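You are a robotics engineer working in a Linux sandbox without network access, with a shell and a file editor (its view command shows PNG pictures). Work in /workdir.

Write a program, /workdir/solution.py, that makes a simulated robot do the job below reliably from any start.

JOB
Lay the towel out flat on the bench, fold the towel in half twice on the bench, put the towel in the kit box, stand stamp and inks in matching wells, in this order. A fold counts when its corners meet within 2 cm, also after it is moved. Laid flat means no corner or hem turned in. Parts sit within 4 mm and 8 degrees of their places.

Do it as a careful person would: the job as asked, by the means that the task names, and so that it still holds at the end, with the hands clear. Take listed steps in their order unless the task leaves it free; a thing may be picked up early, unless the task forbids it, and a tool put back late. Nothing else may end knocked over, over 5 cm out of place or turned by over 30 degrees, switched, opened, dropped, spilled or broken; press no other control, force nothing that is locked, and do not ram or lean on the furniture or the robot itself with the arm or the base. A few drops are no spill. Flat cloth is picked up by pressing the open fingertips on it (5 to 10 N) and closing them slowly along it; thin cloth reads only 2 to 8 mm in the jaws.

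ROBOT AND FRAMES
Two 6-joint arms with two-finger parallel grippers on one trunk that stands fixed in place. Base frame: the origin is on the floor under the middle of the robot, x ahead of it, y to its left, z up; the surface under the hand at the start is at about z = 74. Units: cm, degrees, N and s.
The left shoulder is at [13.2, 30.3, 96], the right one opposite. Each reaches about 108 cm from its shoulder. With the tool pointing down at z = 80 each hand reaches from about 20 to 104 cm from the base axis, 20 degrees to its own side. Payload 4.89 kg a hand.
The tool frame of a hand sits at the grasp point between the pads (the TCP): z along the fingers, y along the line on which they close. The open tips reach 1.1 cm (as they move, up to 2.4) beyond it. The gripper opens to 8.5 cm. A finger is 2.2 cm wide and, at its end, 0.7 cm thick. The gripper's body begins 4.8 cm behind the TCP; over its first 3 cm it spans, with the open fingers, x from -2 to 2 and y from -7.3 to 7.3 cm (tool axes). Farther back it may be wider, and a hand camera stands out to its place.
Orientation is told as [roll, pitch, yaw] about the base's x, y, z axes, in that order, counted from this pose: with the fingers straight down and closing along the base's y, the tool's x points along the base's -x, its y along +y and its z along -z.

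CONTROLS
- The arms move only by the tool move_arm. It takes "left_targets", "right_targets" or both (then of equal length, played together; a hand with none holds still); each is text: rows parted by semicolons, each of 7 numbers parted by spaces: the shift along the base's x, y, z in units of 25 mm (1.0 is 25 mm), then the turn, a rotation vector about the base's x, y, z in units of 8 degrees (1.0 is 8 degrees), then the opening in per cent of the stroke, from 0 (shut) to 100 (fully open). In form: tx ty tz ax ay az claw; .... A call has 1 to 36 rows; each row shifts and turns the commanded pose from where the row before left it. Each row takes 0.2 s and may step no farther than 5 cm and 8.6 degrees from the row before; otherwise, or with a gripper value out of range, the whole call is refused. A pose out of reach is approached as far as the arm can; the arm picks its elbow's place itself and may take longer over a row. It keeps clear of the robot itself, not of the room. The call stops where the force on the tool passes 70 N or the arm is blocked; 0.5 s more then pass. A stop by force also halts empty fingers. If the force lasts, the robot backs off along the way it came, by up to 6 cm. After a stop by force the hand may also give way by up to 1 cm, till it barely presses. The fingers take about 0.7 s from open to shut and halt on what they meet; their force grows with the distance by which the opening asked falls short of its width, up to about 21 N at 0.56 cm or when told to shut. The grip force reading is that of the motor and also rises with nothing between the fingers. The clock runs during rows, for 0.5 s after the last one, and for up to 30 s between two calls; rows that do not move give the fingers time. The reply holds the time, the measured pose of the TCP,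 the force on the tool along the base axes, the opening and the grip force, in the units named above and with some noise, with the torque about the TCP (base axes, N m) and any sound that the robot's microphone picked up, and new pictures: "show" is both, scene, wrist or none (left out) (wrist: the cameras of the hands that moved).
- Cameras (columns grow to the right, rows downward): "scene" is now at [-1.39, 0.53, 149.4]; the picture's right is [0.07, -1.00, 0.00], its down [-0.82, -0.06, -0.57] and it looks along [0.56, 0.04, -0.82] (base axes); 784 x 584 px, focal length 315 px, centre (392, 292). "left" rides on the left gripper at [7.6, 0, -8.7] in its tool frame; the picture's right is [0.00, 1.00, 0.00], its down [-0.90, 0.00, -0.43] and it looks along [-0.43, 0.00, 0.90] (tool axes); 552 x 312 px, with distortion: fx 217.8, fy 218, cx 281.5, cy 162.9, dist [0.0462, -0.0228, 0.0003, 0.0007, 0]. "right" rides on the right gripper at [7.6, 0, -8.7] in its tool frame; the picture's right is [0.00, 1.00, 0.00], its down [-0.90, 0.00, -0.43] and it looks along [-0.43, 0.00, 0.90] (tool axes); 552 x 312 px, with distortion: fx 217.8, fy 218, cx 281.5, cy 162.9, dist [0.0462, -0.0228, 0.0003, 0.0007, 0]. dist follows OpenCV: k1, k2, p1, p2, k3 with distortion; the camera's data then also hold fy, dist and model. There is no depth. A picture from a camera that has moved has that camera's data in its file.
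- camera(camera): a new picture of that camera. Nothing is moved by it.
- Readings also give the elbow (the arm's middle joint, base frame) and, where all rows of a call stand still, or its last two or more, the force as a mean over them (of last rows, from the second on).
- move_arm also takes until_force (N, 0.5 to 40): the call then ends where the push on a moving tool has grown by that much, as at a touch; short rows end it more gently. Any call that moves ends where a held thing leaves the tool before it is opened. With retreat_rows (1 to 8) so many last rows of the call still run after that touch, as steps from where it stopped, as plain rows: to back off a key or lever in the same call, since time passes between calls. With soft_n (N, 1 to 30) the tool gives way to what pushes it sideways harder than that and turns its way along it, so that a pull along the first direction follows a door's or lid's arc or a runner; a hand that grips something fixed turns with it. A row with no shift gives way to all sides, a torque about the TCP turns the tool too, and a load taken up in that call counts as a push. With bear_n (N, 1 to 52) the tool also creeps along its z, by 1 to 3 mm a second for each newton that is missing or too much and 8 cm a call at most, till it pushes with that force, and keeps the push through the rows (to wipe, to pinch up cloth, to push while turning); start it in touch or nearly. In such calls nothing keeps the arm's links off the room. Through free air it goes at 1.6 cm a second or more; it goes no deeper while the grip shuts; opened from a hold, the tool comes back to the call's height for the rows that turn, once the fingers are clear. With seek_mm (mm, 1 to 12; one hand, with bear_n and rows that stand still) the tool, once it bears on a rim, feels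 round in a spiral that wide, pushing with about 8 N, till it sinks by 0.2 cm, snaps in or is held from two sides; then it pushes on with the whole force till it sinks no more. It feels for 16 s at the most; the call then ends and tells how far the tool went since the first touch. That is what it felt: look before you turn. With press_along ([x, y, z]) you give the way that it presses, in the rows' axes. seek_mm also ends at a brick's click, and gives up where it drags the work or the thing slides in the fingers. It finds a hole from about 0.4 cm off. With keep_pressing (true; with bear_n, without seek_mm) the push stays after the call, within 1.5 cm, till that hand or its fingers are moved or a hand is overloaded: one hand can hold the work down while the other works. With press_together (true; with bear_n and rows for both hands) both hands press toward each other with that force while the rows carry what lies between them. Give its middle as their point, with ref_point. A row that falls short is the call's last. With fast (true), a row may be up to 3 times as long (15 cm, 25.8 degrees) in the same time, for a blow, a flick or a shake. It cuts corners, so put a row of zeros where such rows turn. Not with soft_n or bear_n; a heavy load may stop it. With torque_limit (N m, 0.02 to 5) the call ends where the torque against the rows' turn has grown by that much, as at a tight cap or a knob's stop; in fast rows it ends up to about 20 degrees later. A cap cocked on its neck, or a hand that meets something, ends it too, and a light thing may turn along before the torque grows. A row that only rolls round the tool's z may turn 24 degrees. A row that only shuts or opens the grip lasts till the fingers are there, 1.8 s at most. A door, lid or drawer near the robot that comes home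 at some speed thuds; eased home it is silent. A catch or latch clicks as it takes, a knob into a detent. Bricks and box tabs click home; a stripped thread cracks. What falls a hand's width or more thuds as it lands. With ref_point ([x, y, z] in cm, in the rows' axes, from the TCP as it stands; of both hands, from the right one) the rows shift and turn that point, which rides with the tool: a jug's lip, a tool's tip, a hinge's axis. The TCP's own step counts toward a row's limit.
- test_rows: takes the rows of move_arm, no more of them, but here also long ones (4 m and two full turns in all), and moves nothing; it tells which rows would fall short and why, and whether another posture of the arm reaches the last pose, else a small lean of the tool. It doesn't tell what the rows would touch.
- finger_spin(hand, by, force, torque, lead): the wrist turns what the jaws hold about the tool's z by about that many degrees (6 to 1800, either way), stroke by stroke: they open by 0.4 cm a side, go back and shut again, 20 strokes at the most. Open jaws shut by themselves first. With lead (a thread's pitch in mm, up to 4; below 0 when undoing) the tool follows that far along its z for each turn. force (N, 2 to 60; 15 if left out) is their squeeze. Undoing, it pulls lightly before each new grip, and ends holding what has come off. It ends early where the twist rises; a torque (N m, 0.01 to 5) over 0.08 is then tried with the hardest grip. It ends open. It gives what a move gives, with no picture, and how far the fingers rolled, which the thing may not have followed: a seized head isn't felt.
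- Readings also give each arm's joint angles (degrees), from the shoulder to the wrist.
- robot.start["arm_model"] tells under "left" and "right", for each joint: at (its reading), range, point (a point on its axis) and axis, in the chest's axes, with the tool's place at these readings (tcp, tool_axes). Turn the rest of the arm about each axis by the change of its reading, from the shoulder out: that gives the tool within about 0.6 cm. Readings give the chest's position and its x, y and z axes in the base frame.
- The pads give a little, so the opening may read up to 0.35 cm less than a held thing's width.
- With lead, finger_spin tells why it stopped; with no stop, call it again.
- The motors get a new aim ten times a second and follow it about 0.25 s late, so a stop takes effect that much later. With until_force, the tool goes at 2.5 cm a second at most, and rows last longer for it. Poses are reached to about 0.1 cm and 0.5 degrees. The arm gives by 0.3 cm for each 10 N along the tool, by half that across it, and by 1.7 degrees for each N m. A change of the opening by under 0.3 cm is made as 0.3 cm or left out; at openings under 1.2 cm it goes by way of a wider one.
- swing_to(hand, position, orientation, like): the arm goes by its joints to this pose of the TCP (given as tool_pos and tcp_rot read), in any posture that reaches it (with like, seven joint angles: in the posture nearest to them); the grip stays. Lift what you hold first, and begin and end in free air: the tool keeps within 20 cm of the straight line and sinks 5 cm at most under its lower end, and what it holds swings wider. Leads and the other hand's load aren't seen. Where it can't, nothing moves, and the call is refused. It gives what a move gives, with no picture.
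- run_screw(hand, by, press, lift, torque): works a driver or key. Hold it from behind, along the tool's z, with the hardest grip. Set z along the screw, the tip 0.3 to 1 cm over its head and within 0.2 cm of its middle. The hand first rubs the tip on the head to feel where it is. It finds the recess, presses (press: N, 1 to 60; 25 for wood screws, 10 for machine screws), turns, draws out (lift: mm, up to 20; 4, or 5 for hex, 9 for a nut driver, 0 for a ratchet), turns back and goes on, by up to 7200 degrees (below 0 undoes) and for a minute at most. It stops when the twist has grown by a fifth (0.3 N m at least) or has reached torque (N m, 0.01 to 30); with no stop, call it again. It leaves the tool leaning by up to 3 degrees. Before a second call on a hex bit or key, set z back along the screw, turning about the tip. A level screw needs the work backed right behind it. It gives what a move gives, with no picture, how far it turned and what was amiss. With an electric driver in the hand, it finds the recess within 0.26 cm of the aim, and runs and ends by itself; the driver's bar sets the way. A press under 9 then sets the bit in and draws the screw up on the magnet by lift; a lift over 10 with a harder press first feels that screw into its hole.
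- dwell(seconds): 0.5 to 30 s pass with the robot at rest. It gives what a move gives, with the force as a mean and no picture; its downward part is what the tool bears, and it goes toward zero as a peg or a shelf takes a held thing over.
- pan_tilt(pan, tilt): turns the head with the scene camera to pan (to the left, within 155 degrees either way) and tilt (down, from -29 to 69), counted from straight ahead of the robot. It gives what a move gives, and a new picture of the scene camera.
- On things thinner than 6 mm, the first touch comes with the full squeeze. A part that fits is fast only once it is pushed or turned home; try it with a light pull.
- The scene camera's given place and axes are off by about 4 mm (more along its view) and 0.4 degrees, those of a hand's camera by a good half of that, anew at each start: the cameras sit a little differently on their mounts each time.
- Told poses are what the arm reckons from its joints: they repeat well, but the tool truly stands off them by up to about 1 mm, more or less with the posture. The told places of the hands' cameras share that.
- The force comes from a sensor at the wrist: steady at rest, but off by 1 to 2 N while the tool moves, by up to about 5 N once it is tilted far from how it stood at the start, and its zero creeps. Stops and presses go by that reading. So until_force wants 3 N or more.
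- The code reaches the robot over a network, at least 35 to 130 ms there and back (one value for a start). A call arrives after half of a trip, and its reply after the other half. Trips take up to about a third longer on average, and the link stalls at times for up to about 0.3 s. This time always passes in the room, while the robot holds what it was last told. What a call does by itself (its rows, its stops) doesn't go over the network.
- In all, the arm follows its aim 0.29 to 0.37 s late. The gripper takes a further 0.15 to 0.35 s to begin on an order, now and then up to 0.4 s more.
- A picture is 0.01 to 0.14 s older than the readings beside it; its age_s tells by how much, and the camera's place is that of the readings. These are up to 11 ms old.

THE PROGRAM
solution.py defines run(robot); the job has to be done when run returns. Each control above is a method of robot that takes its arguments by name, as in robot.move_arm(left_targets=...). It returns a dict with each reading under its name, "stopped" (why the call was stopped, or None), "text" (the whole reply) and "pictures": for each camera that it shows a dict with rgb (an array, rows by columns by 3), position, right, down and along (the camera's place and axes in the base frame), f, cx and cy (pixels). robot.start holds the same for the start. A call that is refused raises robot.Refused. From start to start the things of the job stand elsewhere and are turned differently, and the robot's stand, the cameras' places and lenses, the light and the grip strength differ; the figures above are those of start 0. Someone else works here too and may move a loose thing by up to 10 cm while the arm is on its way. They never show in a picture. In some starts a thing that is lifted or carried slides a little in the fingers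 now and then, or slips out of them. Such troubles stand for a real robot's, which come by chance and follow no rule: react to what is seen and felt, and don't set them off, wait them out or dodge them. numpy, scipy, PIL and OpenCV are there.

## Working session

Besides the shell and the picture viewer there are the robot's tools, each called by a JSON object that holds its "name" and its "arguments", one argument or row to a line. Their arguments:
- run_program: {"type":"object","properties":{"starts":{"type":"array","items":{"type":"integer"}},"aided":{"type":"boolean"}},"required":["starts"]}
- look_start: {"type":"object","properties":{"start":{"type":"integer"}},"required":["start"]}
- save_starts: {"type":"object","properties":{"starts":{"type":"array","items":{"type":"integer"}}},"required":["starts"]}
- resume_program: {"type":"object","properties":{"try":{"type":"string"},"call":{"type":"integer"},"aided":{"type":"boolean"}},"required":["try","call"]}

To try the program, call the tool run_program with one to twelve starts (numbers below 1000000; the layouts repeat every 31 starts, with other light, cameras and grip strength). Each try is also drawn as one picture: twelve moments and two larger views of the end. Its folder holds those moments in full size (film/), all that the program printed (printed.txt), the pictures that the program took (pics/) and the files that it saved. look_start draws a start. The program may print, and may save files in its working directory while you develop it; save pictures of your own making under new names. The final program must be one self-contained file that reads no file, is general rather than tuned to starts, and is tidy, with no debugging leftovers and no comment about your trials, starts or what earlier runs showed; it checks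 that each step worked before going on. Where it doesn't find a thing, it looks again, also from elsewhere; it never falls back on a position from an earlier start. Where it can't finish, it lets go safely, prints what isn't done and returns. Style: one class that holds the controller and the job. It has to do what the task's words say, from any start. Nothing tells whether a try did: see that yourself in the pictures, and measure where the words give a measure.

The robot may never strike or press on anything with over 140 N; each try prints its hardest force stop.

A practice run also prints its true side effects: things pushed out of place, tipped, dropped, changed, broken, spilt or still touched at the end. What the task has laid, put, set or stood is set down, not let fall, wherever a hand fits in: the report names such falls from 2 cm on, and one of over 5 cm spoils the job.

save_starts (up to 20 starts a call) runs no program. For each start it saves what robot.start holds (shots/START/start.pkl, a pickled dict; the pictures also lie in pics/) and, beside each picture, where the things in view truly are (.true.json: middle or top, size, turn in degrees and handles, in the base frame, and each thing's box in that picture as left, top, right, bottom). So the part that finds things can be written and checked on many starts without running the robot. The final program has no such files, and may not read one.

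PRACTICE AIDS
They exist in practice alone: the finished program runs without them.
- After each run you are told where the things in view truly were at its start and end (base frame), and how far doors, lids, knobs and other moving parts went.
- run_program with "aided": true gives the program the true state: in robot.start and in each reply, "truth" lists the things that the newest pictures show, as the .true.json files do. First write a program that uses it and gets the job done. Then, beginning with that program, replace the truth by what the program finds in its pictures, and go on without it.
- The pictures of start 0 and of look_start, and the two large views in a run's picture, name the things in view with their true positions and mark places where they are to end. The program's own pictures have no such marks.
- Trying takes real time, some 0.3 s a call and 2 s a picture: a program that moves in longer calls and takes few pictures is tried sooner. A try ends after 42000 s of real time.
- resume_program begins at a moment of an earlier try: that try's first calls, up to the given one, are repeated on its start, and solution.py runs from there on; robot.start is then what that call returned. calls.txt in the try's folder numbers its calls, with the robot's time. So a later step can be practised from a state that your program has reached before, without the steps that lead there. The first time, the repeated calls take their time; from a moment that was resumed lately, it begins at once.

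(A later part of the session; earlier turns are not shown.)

View /workdir/tmp/a.png

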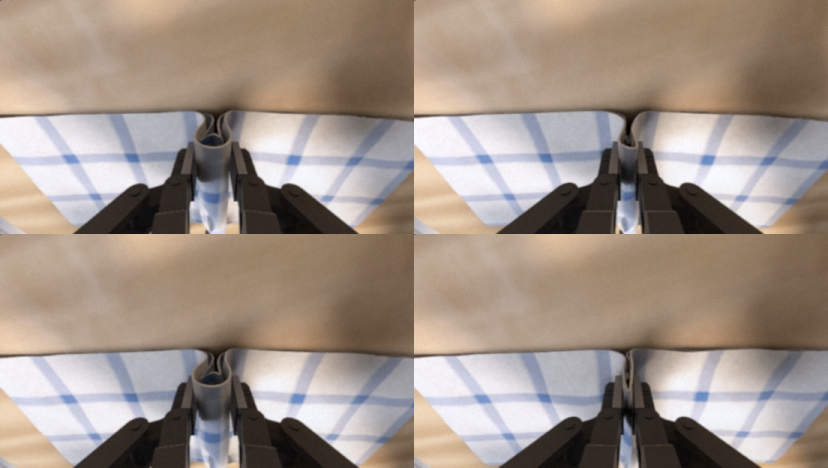

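```bash
cd /workdir; cat > tmp/e101.py <<'E'
import sys; sys.path.insert(0,'dev')
from ed import *
F='60_fold.py'; H='00_head.py'
method(F,'pinch_ruck','''    def pinch_ruck(self, poses, way):
        """Pinch up both layers of a halved towel; grip anew where they are not shut flat in the jaws."""
        def astray():
            return [hand for hand in HANDS if not FOURFOLD < self.width(hand) < WEDGED]

        self.pinch_ridge(poses, way, WIDE_OPENING)
        for height in (5.0, 2.2):
            if astray():
                self.go({hand: [self.shifted(pose, z=BENCH_Z + height)] for hand, pose in poses.items()}, step=1.2)
        for height in (1.3, 0.8, 2.0, 0.8):
            for hand in astray():
                self.set_jaws([hand], 2.4)
                self.go({hand: [self.shifted(poses[hand], z=BENCH_Z + height)]})
                self.set_jaws([hand], 0.0)
        if astray():
            raise RuntimeError("a hand has not got hold of both layers")
''')
method(F,'crease_at','''    def crease_at(self, centre, heading, length, width, layers):
        """The line to lift a towel by: its middle line, or its last crease once it has four layers.

        Of the depth that the towel will have behind that line, a drop hangs from the fingertips.
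        """
        ahead, depth = (length / 2 - CREASE_BITES[4], length) if layers == 4 else (0.0, length / 2)
        return SimpleNamespace(middle=centre + ahead * self.toward(heading), heading=heading, layers=layers,
                               sense=int(layers == 4), span=width - 2 * GRIP_INSET, depth=depth,
                               drop=depth - CREASE_BITES[layers])
''')
sub(F,"crease.drop + 2.6, crease.span","crease.depth, crease.span")
sub(F,"opening = PAD_BITE + 1.0","opening = CREASE_BITES[4] + 1.0")
method(F,'middle_on','''    def middle_on(self, crease, berth):
        return berth.end + (crease.depth / 2 - crease.drop) * self.toward(berth.heading)
''')
method(F,'fold_lengthwise','''    def fold_lengthwise(self, shape):
        """Fold the flat towel into a long strip.  Gives the crease for the second fold."""
        missing = self.box_round(shape).missing
        berth = self.lift_and_lay(self.crease_of(shape, self.site.angle, 1), self.pinch_ridge)
        self.find_box()
        self.mark_obstacles()
        shape = self.checked(self.find_towel(), TOWEL_LONG, ROUGH_TOLERANCE)
        crease = self.crease_of(shape, berth.heading + 90, 2)
        self.press_fold(crease)
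        shape = self.checked(self.scan_strip(shape, crease), TOWEL_LONG, STRIP_TOLERANCE)
        # The fuller of the two upper corners is the one to go underneath: it is less apt to turn in.
        return self.changed(self.crease_of(shape, crease.heading, 2), sense=np.sign(missing @ [1, -1, 1, -1]))

    def scan_strip(self, shape, crease):
        """The strip's outline, seen anew from straight above both of its ends."""
        way = self.toward(crease.heading % 180)
        self.travel({hand: self.overhead(hand, crease.middle + SIDE[hand] * PAD_LONG * way,
                                         self.heading(-SIDE[hand] * way)) for hand in HANDS}, opening=STROKE)
        return self.silhouette([*map(self.picture, HANDS), *shape.pictures], shape.centre, 35, 0.1) or shape
''')
sub(F,'''        way = self.toward(crease.heading)
        middle = crease.middle - (crease.span / 2 + GRIP_INSET - 1.3) * self.leftward(way)
        way *= np.sign(way[1])
''','''        way = self.toward(crease.heading % 180)
        middle = crease.middle + (crease.span / 2 + GRIP_INSET - 1.3) * self.toward(crease.heading - 90)
''')
method(F,'inspect','''    def checked(self, shape, long, tolerance):
        """The outline of the folded towel, which has to be a clean rectangle of this length."""
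        if min(max(self.misfit(shape, *size)) for size in permutations((long, PAD_SHORT))) > tolerance:
            raise RuntimeError("the towel's corners don't meet")
        return shape
''')
method(F,'fold_across','''    def fold_across(self, crease):
        """Fold the strip in half.  Gives the crease to carry it by."""
        berth = self.lift_and_lay(crease, self.pinch_ruck)
        return self.crease_of(self.checked(self.find_towel(36), PAD_LONG, PAD_TOLERANCE), berth.heading, 4)
''')
method(F,'box_towel','''    def box_towel(self, crease):
        """Lift the folded towel by its last crease into the bay, and see that it lies inside."""
        self.find_box()
        self.lift_and_lay(crease, self.pinch_crease)
        self.find_box()
        shape = self.checked(self.find_towel(36), PAD_LONG, PAD_TOLERANCE)
        if self.depth_in_bay(shape.outline).min() < -1.0:
            raise RuntimeError("the towel hangs over the wall of the box")

    def lift_and_lay(self, crease, grasp):
        """Take the towel by a crease and lay it on the handiest berth, which is given back."""
        plan = self.plan_lift(crease)
        self.pick_up(plan, grasp)
        self.fly(plan)
        self.release_ridge()
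        return plan.berth

    def berths_for(self, crease):
        """Places to lay a crease, the handiest first."""
        if crease.layers == 4:
            return self.berths_in_bay()
        berths = [*self.berths_at_brink(crease), *self.berths_by_box(crease), *self.berths_on_bench(crease)]
        return sorted(berths, key=lambda berth: berth.trouble)[:15]
''')
method(F,'berths_in_bay','''    def berths_in_bay(self):
        """The ways into the bay: over a wall, or else straight down."""
        return [SimpleNamespace(end=self.box.bay + BAY_REACH * way, heading=self.heading(way),
                                floor=TRAY_Z, profile=OVER_WALL[skip:], trouble=6.0 * skip + self.drift(way))
                for skip in (0, 1) for way in (-self.box.along, self.box.along)]

    def drift(self, way):
        """What speaks against drawing cloth over the box's wall this way: the box follows a little."""
        return max((self.box.centre - self.box_home) @ way, 0) ** 2

    def berths_at_brink(self, crease):
        """Berths onto which the towel is drawn over the near edge of the bench."""
        out, brink = self.bench.edges[2]
        if -brink < BRINK_ROOM:
            return []
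        ends = (brink - crease.drop - 3.0) * out + np.outer(np.arange(-60, 60), self.leftward(out))
        return self.rated(crease, ends, self.heading(-out), OVER_BRINK, crease.drop - 1)

    def berths_by_box(self, crease):
        """Berths onto which the strip is drawn out of the bay, over a wall."""
        for way, half in zip((self.box.along, self.box.across), BAY_HALVES * (crease.layers == 2)):
            if half:
                ends = self.box.bay + np.outer([half + crease.drop + 4.0], way)
                yield from self.rated(crease, ends, self.heading(way), OVER_WALL, crease.drop - 2, 1 + self.drift(way))
''')
method(F,'berths_on_bench','''    def berths_on_bench(self, crease):
        """Berths with no edge before them, where the lowest layer is apt to end a little short."""
        ends = self.bench.grid.points[::3, ::3, :2].reshape(-1, 2)
        ends = ends[(np.linalg.norm(ends - crease.middle, axis=1) < 45) & (self.elbow_room(ends) > 0)]
        for turn in range(-180, 180, 15):
            trouble = 3.0 * crease.layers + (self.wrap(turn, 180) / (90 * crease.layers)) ** 2
            yield from self.rated(crease, ends, crease.heading + turn, WITH_SWING, crease.drop + 12, trouble)

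    def rated(self, crease, ends, heading, profile, run, trouble=0.0):
        """The berth at the best of these ends, by its room over a run and its reach; if there is one."""
        way, along = self.toward(heading), self.toward(heading + 90)
        patch = (PATCH * [run + 2, crease.span + 2 * GRIP_INSET] - [run / 2 - 1, 0]) @ [way, along]
        again = self.crease_after(crease, SimpleNamespace(end=ends, heading=heading)).middle
        margins = [self.elbow_room(ends[:, None] + patch).min(axis=1) - 2.5]
        for hand, arm in self.arms.items():
            own = ends + SIDE[hand] * along[1] * crease.span / 2 * along - arm.base[:2]
            spans = np.linalg.norm([own, own - run * way], axis=2)
            margins += [*0.6 * (100 - spans), *0.6 * (spans - 32),
                        0.5 * (92 - np.linalg.norm(again - arm.base[:2], axis=1))]
        trouble += (np.exp(-0.6 * np.array(margins)).sum(axis=0)
                    + np.linalg.norm(ends - run * way - crease.middle, axis=1) / 300)
        best = trouble.argmin()
        if margins[0][best] > -2:
            yield SimpleNamespace(end=ends[best], heading=heading, floor=BENCH_Z, profile=profile,
                                  trouble=trouble[best])
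''')
sub(F,"for berth in self.berths_in_bay() if crease.layers == 4 else self.berths_on_bench(crease):","for berth in self.berths_for(crease):")
sub(F,"def fly(self, plan, land):","def fly(self, plan):")
sub(F,"        land({hand","        land = self.swing_down if plan.berth.profile is WITH_SWING else self.draw_down\n        land({hand")
s=open('src/'+F).read().replace('DAB_OPENING','WIDE_OPENING'); open('src/'+F,'w').write(s)
s=open('src/'+H).read(); a=s.index('RIDGE_OPENING, RIDGE_FORCE'); b=s.index('SWING = ((')
s=s[:a]+'''RIDGE_OPENING, WIDE_OPENING, RIDGE_FORCE = 4.6, 8.2, 10
CREASE_BITES = {1: 2.3, 2: 3.2, 4: 3.3}     # how much of a crease is in the jaws, by the towel's layers
PAD_THICKNESS = 0.4
ROUGH_TOLERANCE, STRIP_TOLERANCE, PAD_TOLERANCE = 3.0, 2.0, 2.0
DABS = np.arange(-6.6, 6.7, 2.2)            # along each half of the first fold
TAUTNESS = 0.014                # by this share a carried crease is stretched
BAY_REACH = 11.0                # from the middle of the bay to where the crease is let go
BRINK_ROOM = 28.0               # cloth can hang before a bench that is this far from the robot
# How a lifted crease comes down.  Each stage gives the way still to go and the height, both as
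# a share of the hanging length and some cm, and then the tilt of the hands.
OVER_BRINK = ((1, 7, 1, 2, 0), (1, 6, 0.45, 0, 0), (0.6, 3, 0.37, 0, 20), (0.25, 3, 0, 2.5, 30), (0, 0, 0, 1.3, 30))
OVER_WALL = ((1, 7, 1, 1.5, 0), (1, 0, 1, -0.5, 0), (0.2, 0.5, 0.36, 0, 0), (0, 0, 0, 1.5, 0))
WITH_SWING = ((1, 15, 1, 2, 0), (1, -3, 1, -6, 15), (0, 0, 0, 1.2, 30))
'''+s[b:]
open('src/'+H,'w').write(s)
sub(H,"OUTLINE_STEP = 0.2","WEDGED = 0.62                   # jaws wider than this have cloth standing across them\nOUTLINE_STEP = 0.2")
sub(H,"LAYER = 0.1                     # thickness of the cloth under a fingertip\n","")
sub(H,"        self.box = None\n","        self.box = None\n        self.box_home = None\n")
sub('30_survey.py',"        self.mark_obstacles()\n        self.site","        self.box_home = self.box.centre\n        self.mark_obstacles()\n        self.site")
method('30_survey.py','find_brink','')
sub('30_survey.py',"            left=edges[1][0], brink=edges[1][1],\n","")
sub('/workdir/dev/gaps.py',"around('inspect',None,_seen)","around('checked',_seen)")
sub('/workdir/dev/gaps.py',"STRIP_TOLERANCE=PAD","ROUGH_TOLERANCE=STRIP_TOLERANCE=PAD")
sub('/workdir/dev/gaps.py',"log('>> PLAN %s","log('>> PLAN '+{5:'brink',4:'wall',3:'swing'}[len(p.berth.profile)]+' %s")
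sub('/workdir/dev/off.py',"j.real=bool(cs);","j.box_home=j.box.centre; j.bench.edges=[0,0,(np.array([-1.,0]),41.8-b[0])]; j.real=bool(cs);")
sub('/workdir/dev/harness.py',"('bench','box','parts'","('bench','box','box_home','parts'")
sub('/workdir/dev/harness.py',"j.key=key;","j.key=key; j.box_home=ctx.get('box_home',j.box.centre);")
s=open('tmp/fake.py').read(); a=s.index("    j.plan_lift=plan;"); b=s.index("    try:\n        c=j.fold_l")
s=s[:a]+'''    j.plan_lift=plan; t=time.time()
    def find(d=52):
        a=47.3 if d>40 else 23.65
        j.shape=shp(j,j.towel_near+np.random.randn(2)*.6,j.toward(j.hd+90*(a>30)+np.random.randn()*(1 if a>30 else 4)),a,17.2); j.look_at(j.towel_near,d); return j.shape
    fly=j.fly
    def fl(p): j.hd=p.berth.heading; fly(p)
    j.find_towel=find; j.fly=fl
'''+s[b:]
s=s.replace("o.append('| >%s","o.append('| '+{5:'brink',4:'wall',3:'swing'}[len(q.berth.profile)]+'%s").replace("in (1,-1):\n            j.state","in (1,):\n            j.state").replace("o.append('\\n     '); ","")
open('tmp/fake.py','w').write(s)
E
python3 tmp/e101.py && time bash tmp/fk.sh "25 16 11 5 0 8 26" "22 18 17 29 12 2 4"
```

```text
25 [65,10] 137 19 3.2 | brink[58,9,0] c2.5 s10 7s [0,0][30,30] | brink[64,6,0] c2.3 s11 7s [-14,7][30,30] | wall[70,-31,0] c0.3 s11 2s [-7,0][0,0] 
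16 [87,7] 145 21 3.2 | swing[72,4,-180] c11.2 s-10 14s [0,0][-30,-30] | brink[54,-14,0] c9.0 s11 3s [-7,21][30,10] | wall[60,29,0] c2.3 s11 2s [-7,0][0,0]
11 [77,5] 133 39 3.2 | swing[63,6,-180] c6.3 s-10 29s [0,0][-30,-30] | wall[77,-1,0] c4.2 s11 6s [-14,14][0,0] | wall[50,-1,0] c0.3 s11 2s [-7,0][0,0]
5 [79,15] 136 15 3.2 | brink[73,15,0] c2.8 s10 6s [0,0][30,30] | brink[79,1,0] c2.8 s11 6s [-14,7][30,20] | wall[85,-26,0] c0.3 s11 2s [-7,0][-20,0]
0 [83,1] 143 35 2.4 | swing[70,2,-180] c12.3 s-10 25s [0,0][-30,-30] | swing[48,-21,-164] c10.8 s11 6s [14,-7][20,20] | wall[33,24,-180] c2.4 s11 1s [0,-7][-20,0]
8 [72,21] 143 46 2.9 | swing[46,26,-180] c5.5 s-10 35s [0,0][0,-30] | wall[44,18,90] c7.5 s-11 5s [7,-7][10,10] | wall[55,-16,0] c1.6 s11 3s [0,14][0,0]
26 [77,25] 136 24 2.3 | swing[50,32,-195] c5.0 s-10 14s [0,0][-30,-30] | brink[54,14,0] c4.4 s11 6s [-21,7][30,30] | wall[60,-11,0] c0.2 s11 2s [-7,0][0,0]
22 [90,-1] 143 14 2.4 | brink[53,-40,0] c8.0 s10 7s [0,0][30,30] | brink[59,-26,0] c6.6 s11 3s [-7,21][30,0] | wall[65,19,0] c2.2 s11 2s [-7,0][0,0]
18 [87,4] 150 18 2.4 | brink[48,-38,0] c9.2 s10 11s [0,0][30,30] | brink[54,-22,0] c7.9 s11 3s [-7,21][30,0] | wall[60,24,0] c2.3 s11 2s [-7,0][0,0]
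17 [86,29] 143 13 2.5 | brink[78,26,0] c10.4 s10 6s [0,0][30,10] | brink[84,12,0] c11.0 s-11 4s [21,-7][-20,0] | wall[90,-11,0] c1.1 s11 1s [0,14][-20,0]
29 [71,-6] 137 108 1.5 | brink[63,-4,0] c2.6 s10 8s [0,0][30,30] | brink[69,-2,0] c14.9 s11 94s [-14,7][30,30] | swing[53,-46,-180] c12.8 s-11 3s [-7,0][-10,-10]
12 [76,25] 136 30 2.6 | swing[66,0,-180] c8.2 s-10 20s [0,0][-30,-30] | wall[77,19,0] c5.1 s11 5s [-14,7][0,0] | wall[50,19,0] c0.5 s11 2s [-7,0][0,0] 
2 [82,1] 144 31 2.1 | swing[69,0,-180] c12.0 s-10 22s [0,0][-30,-30] | wall[82,19,0] c8.4 s11 5s [-7,14][0,0] | wall[55,19,0] c2.3 s11 1s [0,21][0,0]
4 [69,34] 135 12 2.5 | brink[63,33,0] c4.7 s10 4s [0,0][30,30] | brink[69,19,0] c7.9 s-11 4s [21,-7][-30,-20] | wall[75,-6,0] c0.2 s11 2s [-7,0][0,0] 
real	3m49.196s
user	7m5.610s
sys	0m1.027s
```

```bash
cd /workdir; cat > tmp/e102.py <<'E'
import sys; sys.path.insert(0,'dev')
from ed import *
F='70_parts.py'
method(F,'seat','''    def seat(self, name):
        """Stand the stamp or a pot in its well, and feel that it is down."""
        top = TRAY_Z + PART_HEIGHT[name]
        for _ in range(5):
            self.opening["right"] = STROKE
            well = self.find_well(name)
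            held = self.pick_stamp() if name == "stamp" else self.pick_pot(name)
            try:
                placed = held and self.insert(name, well)
            except RuntimeError:
                placed, self.parts[name] = False, self.pose("right")[:2]
            self.let_go_of_part()
            if placed and abs(self.top_felt(self.parts[name], top) - top) < 0.3:
                return
        raise RuntimeError(f"the {name} is not in its well")
''')
sub('50_towel_hold.py','''        self.pinch({grip.hand: grip})
        self.lift([grip.hand], 45''','''        self.make_way(grip.hand, [grip.pose, self.raised(grip.pose, 45)])
        self.pinch({grip.hand: grip})
        self.lift([grip.hand], 45''')
method('10_arm.py','make_way','''    def make_way(self, hand, waypoints):
        """Park the idle arm, as far out as need be, if it stands in the way of the working one."""
        idle, stops = OTHER[hand], [self.pose(hand), *waypoints]
        poses = np.vstack([np.linspace(a, b, 5) for a, b in zip(stops, stops[1:])])
        swept = np.vstack([self.body(hand, self.leaned(hand, pose), STROKE) for pose in poses])

        def room(pose):
            return min(self.apart(swept, self.body(idle, pose, STROKE)), 6)

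        if room(self.pose(idle)) < 6 and idle not in self.holding():
            spots = [self.shifted(self.parked(idle), [-out / 3, SIDE[idle] * out]) for out in (0, 10, 20)]
            self.go({idle: [self.risen(idle, BENCH_Z + 14), max(spots, key=room)]})
''')
E
python3 tmp/e102.py && cat > dev/x.py <<'E'
AGAIN=400
@guarded
def run(j):
    j.survey(); log('>> @site',j.site.centre,j.site.angle)
    try:
        while j.state['time']<AGAIN:
            j.phase=''; shape=j.lay_flat(); log('>> FLAT',j.n,'%d'%j.state['time'])
            try: folds(j,shape)
            except RuntimeError as e:
                log('>> ERR',j.n,str(e)[:100]); j.phase=''; j.put_down()
    except Late: log('>> ERR late')
    for name in('stamp',*INKS):
        n=j.n
        try: j.seat(name); j.done.append(name); r='ok'
        except RuntimeError as e: r=str(e)[:80]
        t=[v for k,v in j.truth.items() if name in k][0]; b=j.truth['kit box']; d=np.subtract(t['centre'],b['centre'])[:2]; u=j.toward(b['yaw']+90)
        log('>> PART',name,n,j.n,'%d'%j.state['time'],r,'off %.2f %.2f'%(d@u-dict(stamp=11,red=5.2,yellow=-.2,green=-5.5,blue=-10.9)[name],d@j.leftward(u)+10.87),t['centre'][2],t['tilt'],round(j.wrap(t['yaw']-b['yaw'],90)))
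class Late(Exception): pass
def _limited(self,*a):
    if self.state['time']>(800 if self.phase else 620): raise Late()
around('find_towel',_limited)
Dev.limit=1100
E
dev/build.sh dev/harness.py dev/gaps.py dev/x.py && python3 dev/lint.py | tail -8; OMP_NUM_THREADS=1 python3 tmp/fake.py 25
```

```text
unused survey
unused lay_flat
unused fold_lengthwise
unused fold_across
unused box_towel
unused KitJob
2093 lines; 107 long
25 [65,10] 145 18 3.2 | brink[58,9,0] c2.5 s10 7s [0,0][30,30] | brink[64,5,0] c2.3 s11 7s [-14,7][30,30] | wall[70,-31,0] c0.2 s11 2s [-7,0][0,0]
```

{"name": "run_program", "arguments": {
  "starts": [62,67,70,71,73,74,78,79,84,87,88,91],
  "aided": true
}}

```text
start 62: the program ran to its end; ended at 662 s after 278 calls; force stops 0; side effects: none; picture: runs/104_start62/film.png
truly, at the start (base frame, cm): towel middle [58.5, 82.1, 76.2], its own corners [[53.9, 94.5, 74.1], [63.9, 83.2, 74.1], [48.5, 74.0, 74.4], [61.5, 92.4, 74.1]], 18% lying open; bench top [67.3, 15.5, 74.0], turned -90.0 degrees; kit box top [43.8, 23.8, 74.5], turned -90.0 degrees; dot stamp middle [47.8, -0.6, 77.6], turned -175.0 degrees; red ink pot middle [54.4, 0.0, 76.9], turned -85.0 degrees; yellow ink pot middle [41.2, -1.1, 76.9], turned -85.0 degrees; green ink pot middle [34.6, -1.6, 76.9], turned -85.0 degrees; blue ink pot middle [60.9, 0.5, 76.9], turned -85.0 degrees; ink tray middle [47.8, -0.6, 74.5], turned -85.0 degrees; kit box middle [43.8, 20.5, 75.8], turned -90.0 degrees
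truly, at the end (base frame, cm): towel middle [41.6, 24.6, 74.9], its own corners [[52.5, 34.2, 74.6], [52.9, 31.8, 75.3], [52.7, 31.6, 76.3], [51.4, 34.3, 74.6]], 27% lying open; bench top [67.3, 15.5, 74.0], turned -90.0 degrees; kit box top [43.8, 23.8, 74.5], turned -90.0 degrees; dot stamp middle [54.8, 9.6, 77.6], turned 180.0 degrees; red ink pot middle [49.0, 9.6, 76.9], turned -86.0 degrees; yellow ink pot middle [43.5, 9.6, 76.9], turned -85.0 degrees; green ink pot middle [38.2, 9.6, 76.9], turned -85.0 degrees; blue ink pot middle [32.8, 9.5, 76.9], turned -85.0 degrees; kit box middle [43.8, 20.5, 75.8], turned -90.0 degrees; ink tray middle [47.8, -0.6, 74.5], turned -85.0 degrees

start 67: the program ran to its end; ended at 604 s after 255 calls; force stops 0; side effects: none; picture: runs/104_start67/film.png
truly, at the start (base frame, cm): towel middle [82.5, 28.4, 76.5], its own corners [[81.6, 41.9, 74.1], [87.7, 27.5, 74.1], [71.2, 27.6, 74.1], [88.0, 37.8, 74.1]], 20% lying open; bench top [97.3, -34.5, 74.0], turned -90.0 degrees; kit box top [73.8, -26.2, 74.5], turned -90.0 degrees; dot stamp middle [73.4, -54.0, 77.6], turned 179.0 degrees; red ink pot middle [78.7, -53.9, 76.9], turned -12.0 degrees; yellow ink pot middle [66.8, -53.9, 76.9], turned -91.0 degrees; green ink pot middle [60.2, -53.7, 76.9], turned -91.0 degrees; blue ink pot middle [86.6, -54.3, 76.9], turned -91.0 degrees
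truly, at the end (base frame, cm): towel middle [75.9, -25.6, 74.9], its own corners [[64.7, -17.0, 74.7], [64.9, -17.3, 74.6], [64.4, -17.5, 74.6], [66.9, -16.7, 76.4]], 26% lying open; bench top [97.3, -34.5, 74.0], turned -90.0 degrees; kit box top [73.8, -26.2, 74.5], turned -90.0 degrees; dot stamp middle [84.8, -40.3, 77.6], turned 180.0 degrees; red ink pot middle [79.0, -40.3, 76.9], turned -12.0 degrees; yellow ink pot middle [73.6, -40.4, 76.9], turned -92.0 degrees; green ink pot middle [68.2, -40.4, 76.9], turned -91.0 degrees; blue ink pot middle [62.8, -40.4, 76.9], turned -91.0 degrees; kit box middle [73.8, -29.5, 75.8], turned -90.0 degrees; ink tray middle [73.4, -54.0, 74.5], turned -91.0 degrees

start 70: the program ran to its end; ended at 665 s after 273 calls; force stops 0; side effects: none; picture: runs/104_start70/film.png
truly, at the start (base frame, cm): towel middle [55.6, 36.4, 76.4], its own corners [[50.2, 48.8, 74.1], [60.9, 37.1, 74.1], [44.8, 27.1, 74.1], [58.8, 45.9, 74.1]], 18% lying open; bench top [67.3, -24.5, 74.0], turned -90.0 degrees; kit box top [43.8, -16.2, 74.5], turned -90.0 degrees; dot stamp middle [48.0, -42.8, 77.6], turned -170.0 degrees; red ink pot middle [54.5, -41.7, 76.9], turned -80.0 degrees; yellow ink pot middle [42.3, -42.8, 76.9], turned -169.0 degrees; green ink pot middle [35.0, -45.2, 76.9], turned -80.0 degrees; blue ink pot middle [61.0, -40.5, 76.9], turned -80.0 degrees; ink tray middle [48.0, -42.8, 74.5], turned -80.0 degrees; yellow t-shirt middle [62.0, -82.5, 76.2], its own corners (two of the hem, then the upper outer ends) [[57.0, -84.8, 74.3], [62.4, -81.9, 74.2], [65.3, -88.7, 74.1], [57.6, -71.0, 74.1]], the middle of its top edge [66.6, -79.0, 74.2], 22% lying open; kit box middle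 [43.8, -19.5, 75.8], turned -90.0 degrees
truly, at the end (base frame, cm): towel middle [41.3, -15.7, 74.9], its own corners [[52.4, -10.2, 76.5], [51.7, -5.6, 74.6], [52.2, -5.6, 76.7], [51.9, -10.9, 74.9]], 28% lying open; bench top [67.3, -24.5, 74.0], turned -90.0 degrees; kit box top [43.8, -16.2, 74.5], turned -90.0 degrees; dot stamp middle [54.8, -30.4, 77.6], turned 180.0 degrees; red ink pot middle [49.1, -30.3, 76.9], turned -80.0 degrees; yellow ink pot middle [43.7, -30.4, 76.9], turned -169.0 degrees; green ink pot middle [38.2, -30.3, 76.9], turned -80.0 degrees; blue ink pot middle [32.8, -30.3, 76.9], turned -80.0 degrees; kit box middle [43.8, -19.5, 75.8], turned -90.0 degrees; ink tray middle [48.0, -42.8, 74.5], turned -80.0 degrees

start 71: the program ran to its end; ended at 980 s after 383 calls; force stops 0; side effects: none; picture: runs/104_start71/film.png
truly, at the start (base frame, cm): towel middle [85.5, 32.2, 76.3], its own corners [[83.4, 45.7, 74.1], [91.1, 31.9, 74.1], [71.7, 27.0, 74.1], [89.0, 45.2, 74.7]], 20% lying open; bench top [92.3, -29.5, 74.0], turned -90.0 degrees; kit box top [68.8, -21.2, 74.5], turned -90.0 degrees; dot stamp middle [72.2, -46.3, 77.6], turned -174.0 degrees; red ink pot middle [78.8, -45.6, 76.9], turned -84.0 degrees; yellow ink pot middle [65.6, -47.0, 76.9], turned -84.0 degrees; green ink pot middle [59.1, -47.8, 76.9], turned -84.0 degrees; blue ink pot middle [85.3, -44.9, 76.9], turned -84.0 degrees; kit box middle [68.8, -24.5, 75.8], turned -90.0 degrees; ink tray middle [72.2, -46.3, 74.5], turned -84.0 degrees
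truly, at the end (base frame, cm): towel middle [70.8, -22.7, 75.4], its own corners [[60.9, -14.3, 75.0], [62.8, -11.4, 74.6], [59.8, -18.9, 75.6], [57.0, -19.5, 75.0]], 28% lying open; bench top [92.3, -29.5, 74.0], turned -90.0 degrees; kit box top [69.5, -21.9, 74.5], turned -92.0 degrees; dot stamp middle [80.1, -36.4, 77.6], turned 178.0 degrees; red ink pot middle [74.2, -36.4, 76.9], turned -85.0 degrees; yellow ink pot middle [68.9, -36.0, 76.9], turned -84.0 degrees; green ink pot middle [63.5, -35.9, 76.9], turned -84.0 degrees; blue ink pot middle [57.9, -35.8, 76.9], turned -83.0 degrees; kit box middle [69.4, -25.2, 75.8], turned -92.0 degrees; ink tray middle [72.2, -46.3, 74.5], turned -84.0 degrees

start 73: the program ran to its end; ended at 994 s after 426 calls; force stops 0; side effects: none; picture: runs/104_start73/film.png
truly, at the start (base frame, cm): towel middle [51.0, 49.5, 76.4], its own corners [[47.1, 62.4, 74.2], [57.1, 50.6, 74.1], [39.1, 42.3, 74.1], [48.7, 59.0, 77.1]], 17% lying open; bench top [62.3, -9.5, 74.0], turned -90.0 degrees; kit box top [38.8, -1.2, 74.5], turned -90.0 degrees; dot stamp middle [43.6, -28.6, 77.6], turned 178.0 degrees; red ink pot middle [50.6, -30.0, 76.9], turned -94.0 degrees; yellow ink pot middle [37.0, -28.3, 76.9], turned -92.0 degrees; green ink pot middle [30.4, -28.1, 76.9], turned -92.0 degrees; blue ink pot middle [56.8, -29.2, 76.9], turned -92.0 degrees; ink tray middle [43.6, -28.6, 74.5], turned -92.0 degrees; kit box middle [38.8, -4.5, 75.8], turned -90.0 degrees
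truly, at the end (base frame, cm): towel middle [69.1, -1.1, 74.4], its own corners [[56.7, -7.2, 74.7], [57.4, -8.0, 75.3], [58.4, -10.2, 74.5], [56.7, -7.2, 74.9]], 27% lying open; bench top [62.3, -9.5, 74.0], turned -90.0 degrees; kit box top [38.8, -1.3, 74.5], turned -90.0 degrees; dot stamp middle [49.8, -15.5, 77.6], turned -179.0 degrees; red ink pot middle [44.0, -15.5, 76.9], turned -94.0 degrees; yellow ink pot middle [38.6, -15.5, 76.9], turned -94.0 degrees; green ink pot middle [33.2, -15.5, 76.9], turned -92.0 degrees; blue ink pot middle [27.9, -15.4, 76.9], turned -92.0 degrees; kit box middle [38.8, -4.6, 75.8], turned -90.0 degrees; ink tray middle [43.6, -28.6, 74.5], turned -92.0 degrees

start 74: the program ran to its end; ended at 864 s after 397 calls; force stops 0; side effects: none; picture: runs/104_start74/film.png
truly, at the start (base frame, cm): towel middle [57.1, 67.9, 76.3], its own corners [[51.2, 80.2, 74.1], [62.8, 69.7, 74.1], [49.2, 58.2, 74.5], [58.3, 79.4, 75.4]], 19% lying open; bench top [62.3, 10.5, 74.0], turned -90.0 degrees; kit box top [38.8, 18.8, 74.5], turned -90.0 degrees; dot stamp middle [40.7, -8.0, 77.6], turned -177.0 degrees; red ink pot middle [47.3, -7.6, 76.9], turned -87.0 degrees; yellow ink pot middle [34.1, -8.3, 76.9], turned -87.0 degrees; green ink pot middle [27.5, -8.6, 76.9], turned -87.0 degrees; blue ink pot middle [53.9, -7.3, 76.9], turned -87.0 degrees; ink tray middle [40.7, -8.0, 74.5], turned -87.0 degrees; kit box middle [38.8, 15.5, 75.8], turned -90.0 degrees
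truly, at the end (base frame, cm): towel middle [76.2, 24.3, 74.1], its own corners [[59.0, 1.4, 75.2], [59.5, 48.0, 74.1], [94.1, 47.8, 74.4], [89.2, 4.2, 74.1]], 99% lying open; kit box top [38.8, 18.8, 74.5], turned -90.0 degrees; dot stamp middle [49.8, 4.6, 77.6], turned 180.0 degrees; red ink pot middle [44.0, 4.7, 76.9], turned -87.0 degrees; yellow ink pot middle [38.6, 4.7, 76.9], turned -87.0 degrees; green ink pot middle [33.3, 4.7, 76.9], turned -87.0 degrees; blue ink pot middle [27.8, 4.7, 76.9], turned -87.0 degrees; kit box middle [38.8, 15.5, 75.8], turned -90.0 degrees; ink tray middle [40.7, -8.0, 74.5], turned -87.0 degrees

start 78: the program ran to its end; ended at 807 s after 488 calls; force stops 0; side effects: towel on the floor; picture: runs/104_start78/film.png
truly, at the start (base frame, cm): towel middle [68.4, 85.1, 77.0], its own corners [[62.0, 96.3, 74.1], [74.4, 87.3, 74.1], [59.4, 74.8, 74.1], [69.8, 95.5, 79.1]], 14% lying open; bench top [72.3, 20.5, 74.0], turned -90.0 degrees; kit box top [48.8, 28.8, 74.5], turned -90.0 degrees; dot stamp middle [53.6, 0.7, 77.6], turned 176.0 degrees; red ink pot middle [60.2, 0.2, 76.9], turned -94.0 degrees; yellow ink pot middle [47.0, 1.2, 76.9], turned -94.0 degrees; green ink pot middle [40.4, 1.6, 76.9], turned -94.0 degrees; blue ink pot middle [66.8, -0.2, 76.9], turned -94.0 degrees; ink tray middle [53.6, 0.7, 74.5], turned -94.0 degrees; kit box middle [48.8, 25.5, 75.8], turned -90.0 degrees
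truly, at the end (base frame, cm): towel middle [31.9, -30.4, 1.6], its own corners [[30.2, -17.4, 0.4], [29.5, -49.3, 0.1], [37.0, -50.4, 0.1], [41.4, -20.4, 0.5]], 28% lying open; bench top [72.3, 20.5, 74.0], turned -90.0 degrees; kit box top [48.7, 28.8, 74.5], turned -90.0 degrees; dot stamp middle [59.8, 14.6, 77.6], turned -180.0 degrees; red ink pot middle [53.9, 14.6, 76.9], turned -95.0 degrees; yellow ink pot middle [48.6, 14.6, 76.9], turned -94.0 degrees; green ink pot middle [43.1, 14.6, 76.9], turned -94.0 degrees; blue ink pot middle [37.7, 14.7, 76.9], turned -94.0 degrees; kit box middle [48.7, 25.5, 75.8], turned -90.0 degrees; ink tray middle [53.6, 0.7, 74.5], turned -94.0 degrees

start 79: the program ran to its end; ended at 811 s after 350 calls; force stops 0; side effects: none; picture: runs/104_start79/film.png
truly, at the start (base frame, cm): towel middle [94.3, 36.5, 76.5], its own corners [[89.0, 48.8, 74.2], [100.2, 38.1, 74.1], [84.3, 32.8, 74.1], [95.1, 47.9, 77.5]], 19% lying open; bench top [102.3, -19.5, 74.0], turned -90.0 degrees; kit box top [78.8, -11.2, 74.5], turned -90.0 degrees; dot stamp middle [82.3, -36.9, 77.6], turned 173.0 degrees; red ink pot middle [88.9, -37.8, 76.9], turned -97.0 degrees; yellow ink pot middle [75.8, -36.1, 76.9], turned -97.0 degrees; green ink pot middle [69.2, -35.2, 76.9], turned -97.0 degrees; blue ink pot middle [95.2, -37.4, 76.9], turned -163.0 degrees; ink tray middle [82.3, -36.9, 74.5], turned -97.0 degrees; kit box middle [78.8, -14.5, 75.8], turned -90.0 degrees
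truly, at the end (base frame, cm): towel middle [79.2, -8.2, 75.4], its own corners [[69.3, -15.8, 74.6], [67.9, -18.9, 75.2], [64.9, -3.6, 76.0], [66.2, -4.5, 74.6]], 29% lying open; bench top [102.3, -19.5, 74.0], turned -90.0 degrees; kit box top [78.8, -11.2, 74.5], turned -90.0 degrees; dot stamp middle [89.8, -25.3, 77.6], turned 180.0 degrees; red ink pot middle [84.0, -25.3, 76.9], turned -98.0 degrees; yellow ink pot middle [78.6, -25.3, 76.9], turned -97.0 degrees; green ink pot middle [73.3, -25.3, 76.9], turned -97.0 degrees; blue ink pot middle [67.9, -25.3, 76.9], turned -163.0 degrees; kit box middle [78.8, -14.5, 75.8], turned -90.0 degrees; ink tray middle [82.3, -36.9, 74.5], turned -97.0 degrees

start 84: the program ran to its end; ended at 823 s after 453 calls; force stops 0; side effects: towel on the floor; picture: runs/104_start84/film.png
truly, at the start (base frame, cm): towel middle [74.1, 66.5, 76.9], its own corners [[65.5, 76.5, 74.1], [79.3, 69.9, 74.2], [66.8, 53.8, 74.1], [70.6, 76.8, 79.0]], 16% lying open; bench top [77.3, 10.5, 74.0], turned -90.0 degrees; kit box top [53.8, 18.8, 74.5], turned -90.0 degrees; dot stamp middle [54.7, -8.7, 77.6], turned 175.0 degrees; red ink pot middle [61.3, -9.2, 76.9], turned -95.0 degrees; yellow ink pot middle [48.2, -8.1, 76.9], turned -95.0 degrees; green ink pot middle [41.6, -7.6, 76.9], turned -95.0 degrees; blue ink pot middle [66.9, -8.7, 76.9], turned -12.0 degrees; ink tray middle [54.7, -8.7, 74.5], turned -95.0 degrees; kit box middle [53.8, 15.5, 75.8], turned -90.0 degrees
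truly, at the end (base frame, cm): towel middle [33.0, -39.7, 1.2], its own corners [[31.6, -17.4, 1.2], [38.0, -55.7, 0.1], [34.1, -55.6, 0.1], [28.0, -18.3, 0.2]], 29% lying open; bench top [77.3, 10.5, 74.0], turned -90.0 degrees; kit box top [54.0, 18.6, 74.5], turned -90.0 degrees; dot stamp middle [65.0, 4.5, 77.6], turned 180.0 degrees; red ink pot middle [59.3, 4.4, 76.9], turned -95.0 degrees; yellow ink pot middle [53.9, 4.4, 76.9], turned -95.0 degrees; green ink pot middle [48.4, 4.5, 76.9], turned -95.0 degrees; blue ink pot middle [43.0, 4.5, 76.9], turned -12.0 degrees; kit box middle [54.0, 15.3, 75.8], turned -90.0 degrees; ink tray middle [54.8, -8.7, 74.5], turned -95.0 degrees

start 87: the program ran to its end; ended at 808 s after 337 calls; force stops 0; side effects: none; picture: runs/104_start87/film.png
truly, at the start (base frame, cm): towel middle [76.7, 16.5, 76.3], its own corners [[73.8, 28.4, 74.1], [82.9, 17.0, 74.1], [65.1, 9.1, 74.1], [75.8, 28.2, 74.4]], 16% lying open; bench top [82.3, -39.5, 74.0], turned -90.0 degrees; kit box top [58.8, -31.2, 74.5], turned -90.0 degrees; dot stamp middle [60.2, -56.6, 77.6], turned 173.0 degrees; red ink pot middle [66.8, -57.3, 76.9], turned -97.0 degrees; yellow ink pot middle [53.7, -55.8, 76.9], turned -97.0 degrees; green ink pot middle [48.0, -56.3, 76.9], turned -50.0 degrees; blue ink pot middle [73.3, -58.1, 76.9], turned -97.0 degrees; kit box middle [58.8, -34.5, 75.8], turned -90.0 degrees; ink tray middle [60.2, -56.6, 74.5], turned -97.0 degrees
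truly, at the end (base frame, cm): towel middle [65.2, 16.3, 74.7], its own corners [[77.6, 33.1, 74.1], [61.0, -7.6, 74.1], [63.4, -6.9, 74.1], [68.3, 24.3, 75.4]], 36% lying open; bench top [82.3, -39.5, 74.0], turned -90.0 degrees; kit box top [58.8, -31.2, 74.5], turned -90.0 degrees; dot stamp middle [69.8, -45.4, 77.6], turned -180.0 degrees; red ink pot middle [64.1, -45.4, 76.9], turned -96.0 degrees; yellow ink pot middle [58.7, -45.4, 76.9], turned -97.0 degrees; green ink pot middle [53.2, -45.4, 76.9], turned -49.0 degrees; blue ink pot middle [47.9, -45.4, 76.9], turned -97.0 degrees; kit box middle [58.8, -34.5, 75.8], turned -90.0 degrees; ink tray middle [60.2, -56.6, 74.5], turned -97.0 degrees

start 88: the program ran to its end; ended at 843 s after 369 calls; force stops 0; side effects: none; picture: runs/104_start88/film.png
truly, at the start (base frame, cm): towel middle [58.1, 37.4, 76.6], its own corners [[52.1, 49.3, 74.1], [64.3, 38.7, 74.1], [48.5, 27.5, 74.1], [56.6, 47.9, 75.9]], 17% lying open; bench top [72.3, -19.5, 74.0], turned -90.0 degrees; kit box top [48.8, -11.2, 74.5], turned -90.0 degrees; dot stamp middle [50.6, -39.1, 77.6], turned 180.0 degrees; red ink pot middle [57.2, -39.1, 76.9], turned -90.0 degrees; yellow ink pot middle [43.7, -40.0, 76.9], turned 153.0 degrees; green ink pot middle [37.4, -39.0, 76.9], turned -90.0 degrees; blue ink pot middle [63.8, -39.1, 76.9], turned -90.0 degrees; ink tray middle [50.6, -39.1, 74.5], turned -90.0 degrees; kit box middle [48.8, -14.5, 75.8], turned -90.0 degrees
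truly, at the end (base frame, cm): towel middle [50.0, -10.8, 75.0], its own corners [[38.8, -2.8, 74.6], [39.7, -2.3, 74.8], [38.2, -4.0, 75.4], [38.1, -3.6, 75.5]], 25% lying open; bench top [72.3, -19.5, 74.0], turned -90.0 degrees; kit box top [49.0, -11.4, 74.5], turned -90.0 degrees; dot stamp middle [60.0, -25.5, 77.6], turned -180.0 degrees; red ink pot middle [54.2, -25.5, 76.9], turned -90.0 degrees; yellow ink pot middle [48.9, -25.5, 76.9], turned 154.0 degrees; green ink pot middle [43.5, -25.5, 76.9], turned -91.0 degrees; blue ink pot middle [38.1, -25.7, 76.9], turned -91.0 degrees; kit box middle [49.0, -14.7, 75.8], turned -90.0 degrees; ink tray middle [50.6, -39.1, 74.5], turned -90.0 degrees

start 91: the program ran to its end; ended at 883 s after 371 calls; force stops 0; side effects: none; picture: runs/104_start91/film.png
truly, at the start (base frame, cm): towel middle [75.5, 8.5, 76.5], its own corners [[66.1, 18.9, 74.1], [80.6, 13.0, 74.1], [66.6, -3.4, 74.1], [73.0, 19.3, 76.6]], 18% lying open; bench top [87.3, -54.5, 74.0], turned -90.0 degrees; kit box top [63.8, -46.2, 74.5], turned -90.0 degrees; dot stamp middle [68.6, -71.1, 77.6], turned -175.0 degrees; red ink pot middle [76.4, -71.1, 76.9], turned -84.0 degrees; yellow ink pot middle [62.0, -71.6, 76.9], turned -85.0 degrees; green ink pot middle [55.4, -72.2, 76.9], turned -85.0 degrees; blue ink pot middle [81.7, -70.1, 76.9], turned -85.0 degrees; kit box middle [63.8, -49.5, 75.8], turned -90.0 degrees
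truly, at the end (base frame, cm): towel middle [62.9, -42.9, 75.7], its own corners [[72.6, -38.9, 75.0], [76.4, -44.9, 74.6], [73.2, -53.1, 74.6], [70.2, -47.7, 74.6]], 28% lying open; bench top [87.3, -54.5, 74.0], turned -90.0 degrees; kit box top [63.7, -46.1, 74.5], turned -90.0 degrees; dot stamp middle [74.8, -60.4, 77.6], turned -180.0 degrees; red ink pot middle [69.0, -60.3, 76.9], turned -84.0 degrees; yellow ink pot middle [63.5, -60.3, 76.9], turned -85.0 degrees; green ink pot middle [58.2, -60.4, 76.9], turned -85.0 degrees; blue ink pot middle [52.7, -60.3, 76.9], turned -85.0 degrees; kit box middle [63.8, -49.4, 75.8], turned -90.0 degrees; ink tray middle [68.6, -71.1, 74.5], turned -85.0 degrees
```

```bash
cd /workdir; cat > dev/sm.py <<'E'
import sys,glob,re
# compact summary of a run: one line a cycle
for d in sorted(glob.glob('runs/%s_*'%sys.argv[1]),key=lambda d:int(d.split('start')[1])):
    s=int(d.split('start')[1]); o='%d(%d)'%(s,s%31); P=''
    for l in open(d+'/log.txt'):
        w=l.split()
        if l.startswith('>> FLAT'): o+='\n  %s t%s'%(w[2],w[3])
        elif l.startswith('>> PLAN'): o+=' |'+w[2][0]
        elif l.startswith('>> K') and w[2].endswith('see'): o+=' '+l.split('|')[1].strip()
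        elif l.startswith('>> ERR'): o+=' ERR '+' '.join(w[2:])[:60]
        elif l.startswith('>> PART'): P+=' '+(w[2][0]+'%d'%(int(w[4])-int(w[3]))+'(%.1f)'%max(abs(float(w[8])),abs(float(w[9]))) if w[6]=='ok' else ' '.join(w[2:]))
        elif 'Error' in l: o+=' EXC '+l[:70].strip()
    print(o+('\n  '+P if P else ''))
E
python3 dev/sm.py 104
```

```text
62(0)
  109 t241 |s 0.9/1.1 0.9/1.1 |s 4.5/4.5 |w 3.0/3.4
   s29(0.0) r15(0.0) y16(0.1) g15(0.1) b15(0.1)
67(5)
  101 t224 |b 1.2/1.9 1.1/1.9 |b 2.3/2.7 |w 2.6/3.2 ERR 162 the towel hangs over the wall of the box
   s29(0.1) r15(0.1) y15(0.0) g15(0.1) b15(0.1)
70(8)
  114 t253 |s 2.3/2.3 2.2/2.2 |w 7.4/7.4 |w 5.2/5.5
   s31(0.0) r15(0.1) y15(0.1) g15(0.1) b15(0.1)
71(9)
  58 t126 |b 0.6/0.6 0.6/0.6 |b 4.4/4.4 |w 19.0/19.0 ERR 123 the towel hangs over the wall of the box
  219 t537 |b 0.9/1.3 0.9/1.3 |b 3.0/3.2 |w 10.0/10.0
   s30(0.1) r20(0.1) y16(0.1) g16(0.1) b16(0.2)
73(11)
  80 t160 |s 1.0/1.0 1.0/1.0 |w ERR 135 a hand has not got hold of both layers
  292 t657 |s 2.2/2.2 2.1/2.1 |w ERR late
   s30(0.0) r15(0.0) y15(0.0) g15(0.1) b15(0.1)
74(12) ERR late
   s29(0.1) r15(0.0) y15(0.1) g15(0.1) b15(0.1)
78(16)
  97 t205 |b ERR 108 stopped in row 9 (right hand): the arm was blocked; the  ERR late
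   s30(0.1) r15(0.0) y15(0.1) g15(0.1) b15(0.1)
79(17)
  192 t439 |b 0.7/1.2 0.6/1.2 |b 4.3/4.4 |w 15.6/15.6 ERR 257 the towel hangs over the wall of the box
   s29(0.1) r15(0.1) y15(0.0) g15(0.0) b15(0.1)
84(22)
  126 t268 |b ERR 138 stopped in row 18 (right hand): the arm was blocked; the ERR late
   s30(0.0) r15(0.1) y16(0.1) g15(0.1) b15(0.1)
87(25)
  93 t204 |b 0.5/1.0 0.5/1.0 |b 1.8/1.8 |w 1.0/1.7 ERR late
   s29(0.0) r15(0.1) y15(0.1) g15(0.1) b15(0.0)
88(26)
  204 t438 |s 0.3/0.3 0.2/0.3 |b 1.8/1.8 |w 2.3/2.3
   s30(0.0) r15(0.1) y15(0.1) g15(0.1) b16(0.1)
91(29)
  209 t468 |b 0.6/1.0 0.6/1.0 |b 5.7/5.7 |s 14.2/14.2 ERR 276 the towel hangs over the wall of the box
   s31(0.1) r15(0.0) y15(0.1) g15(0.1) b15(0.2)
```

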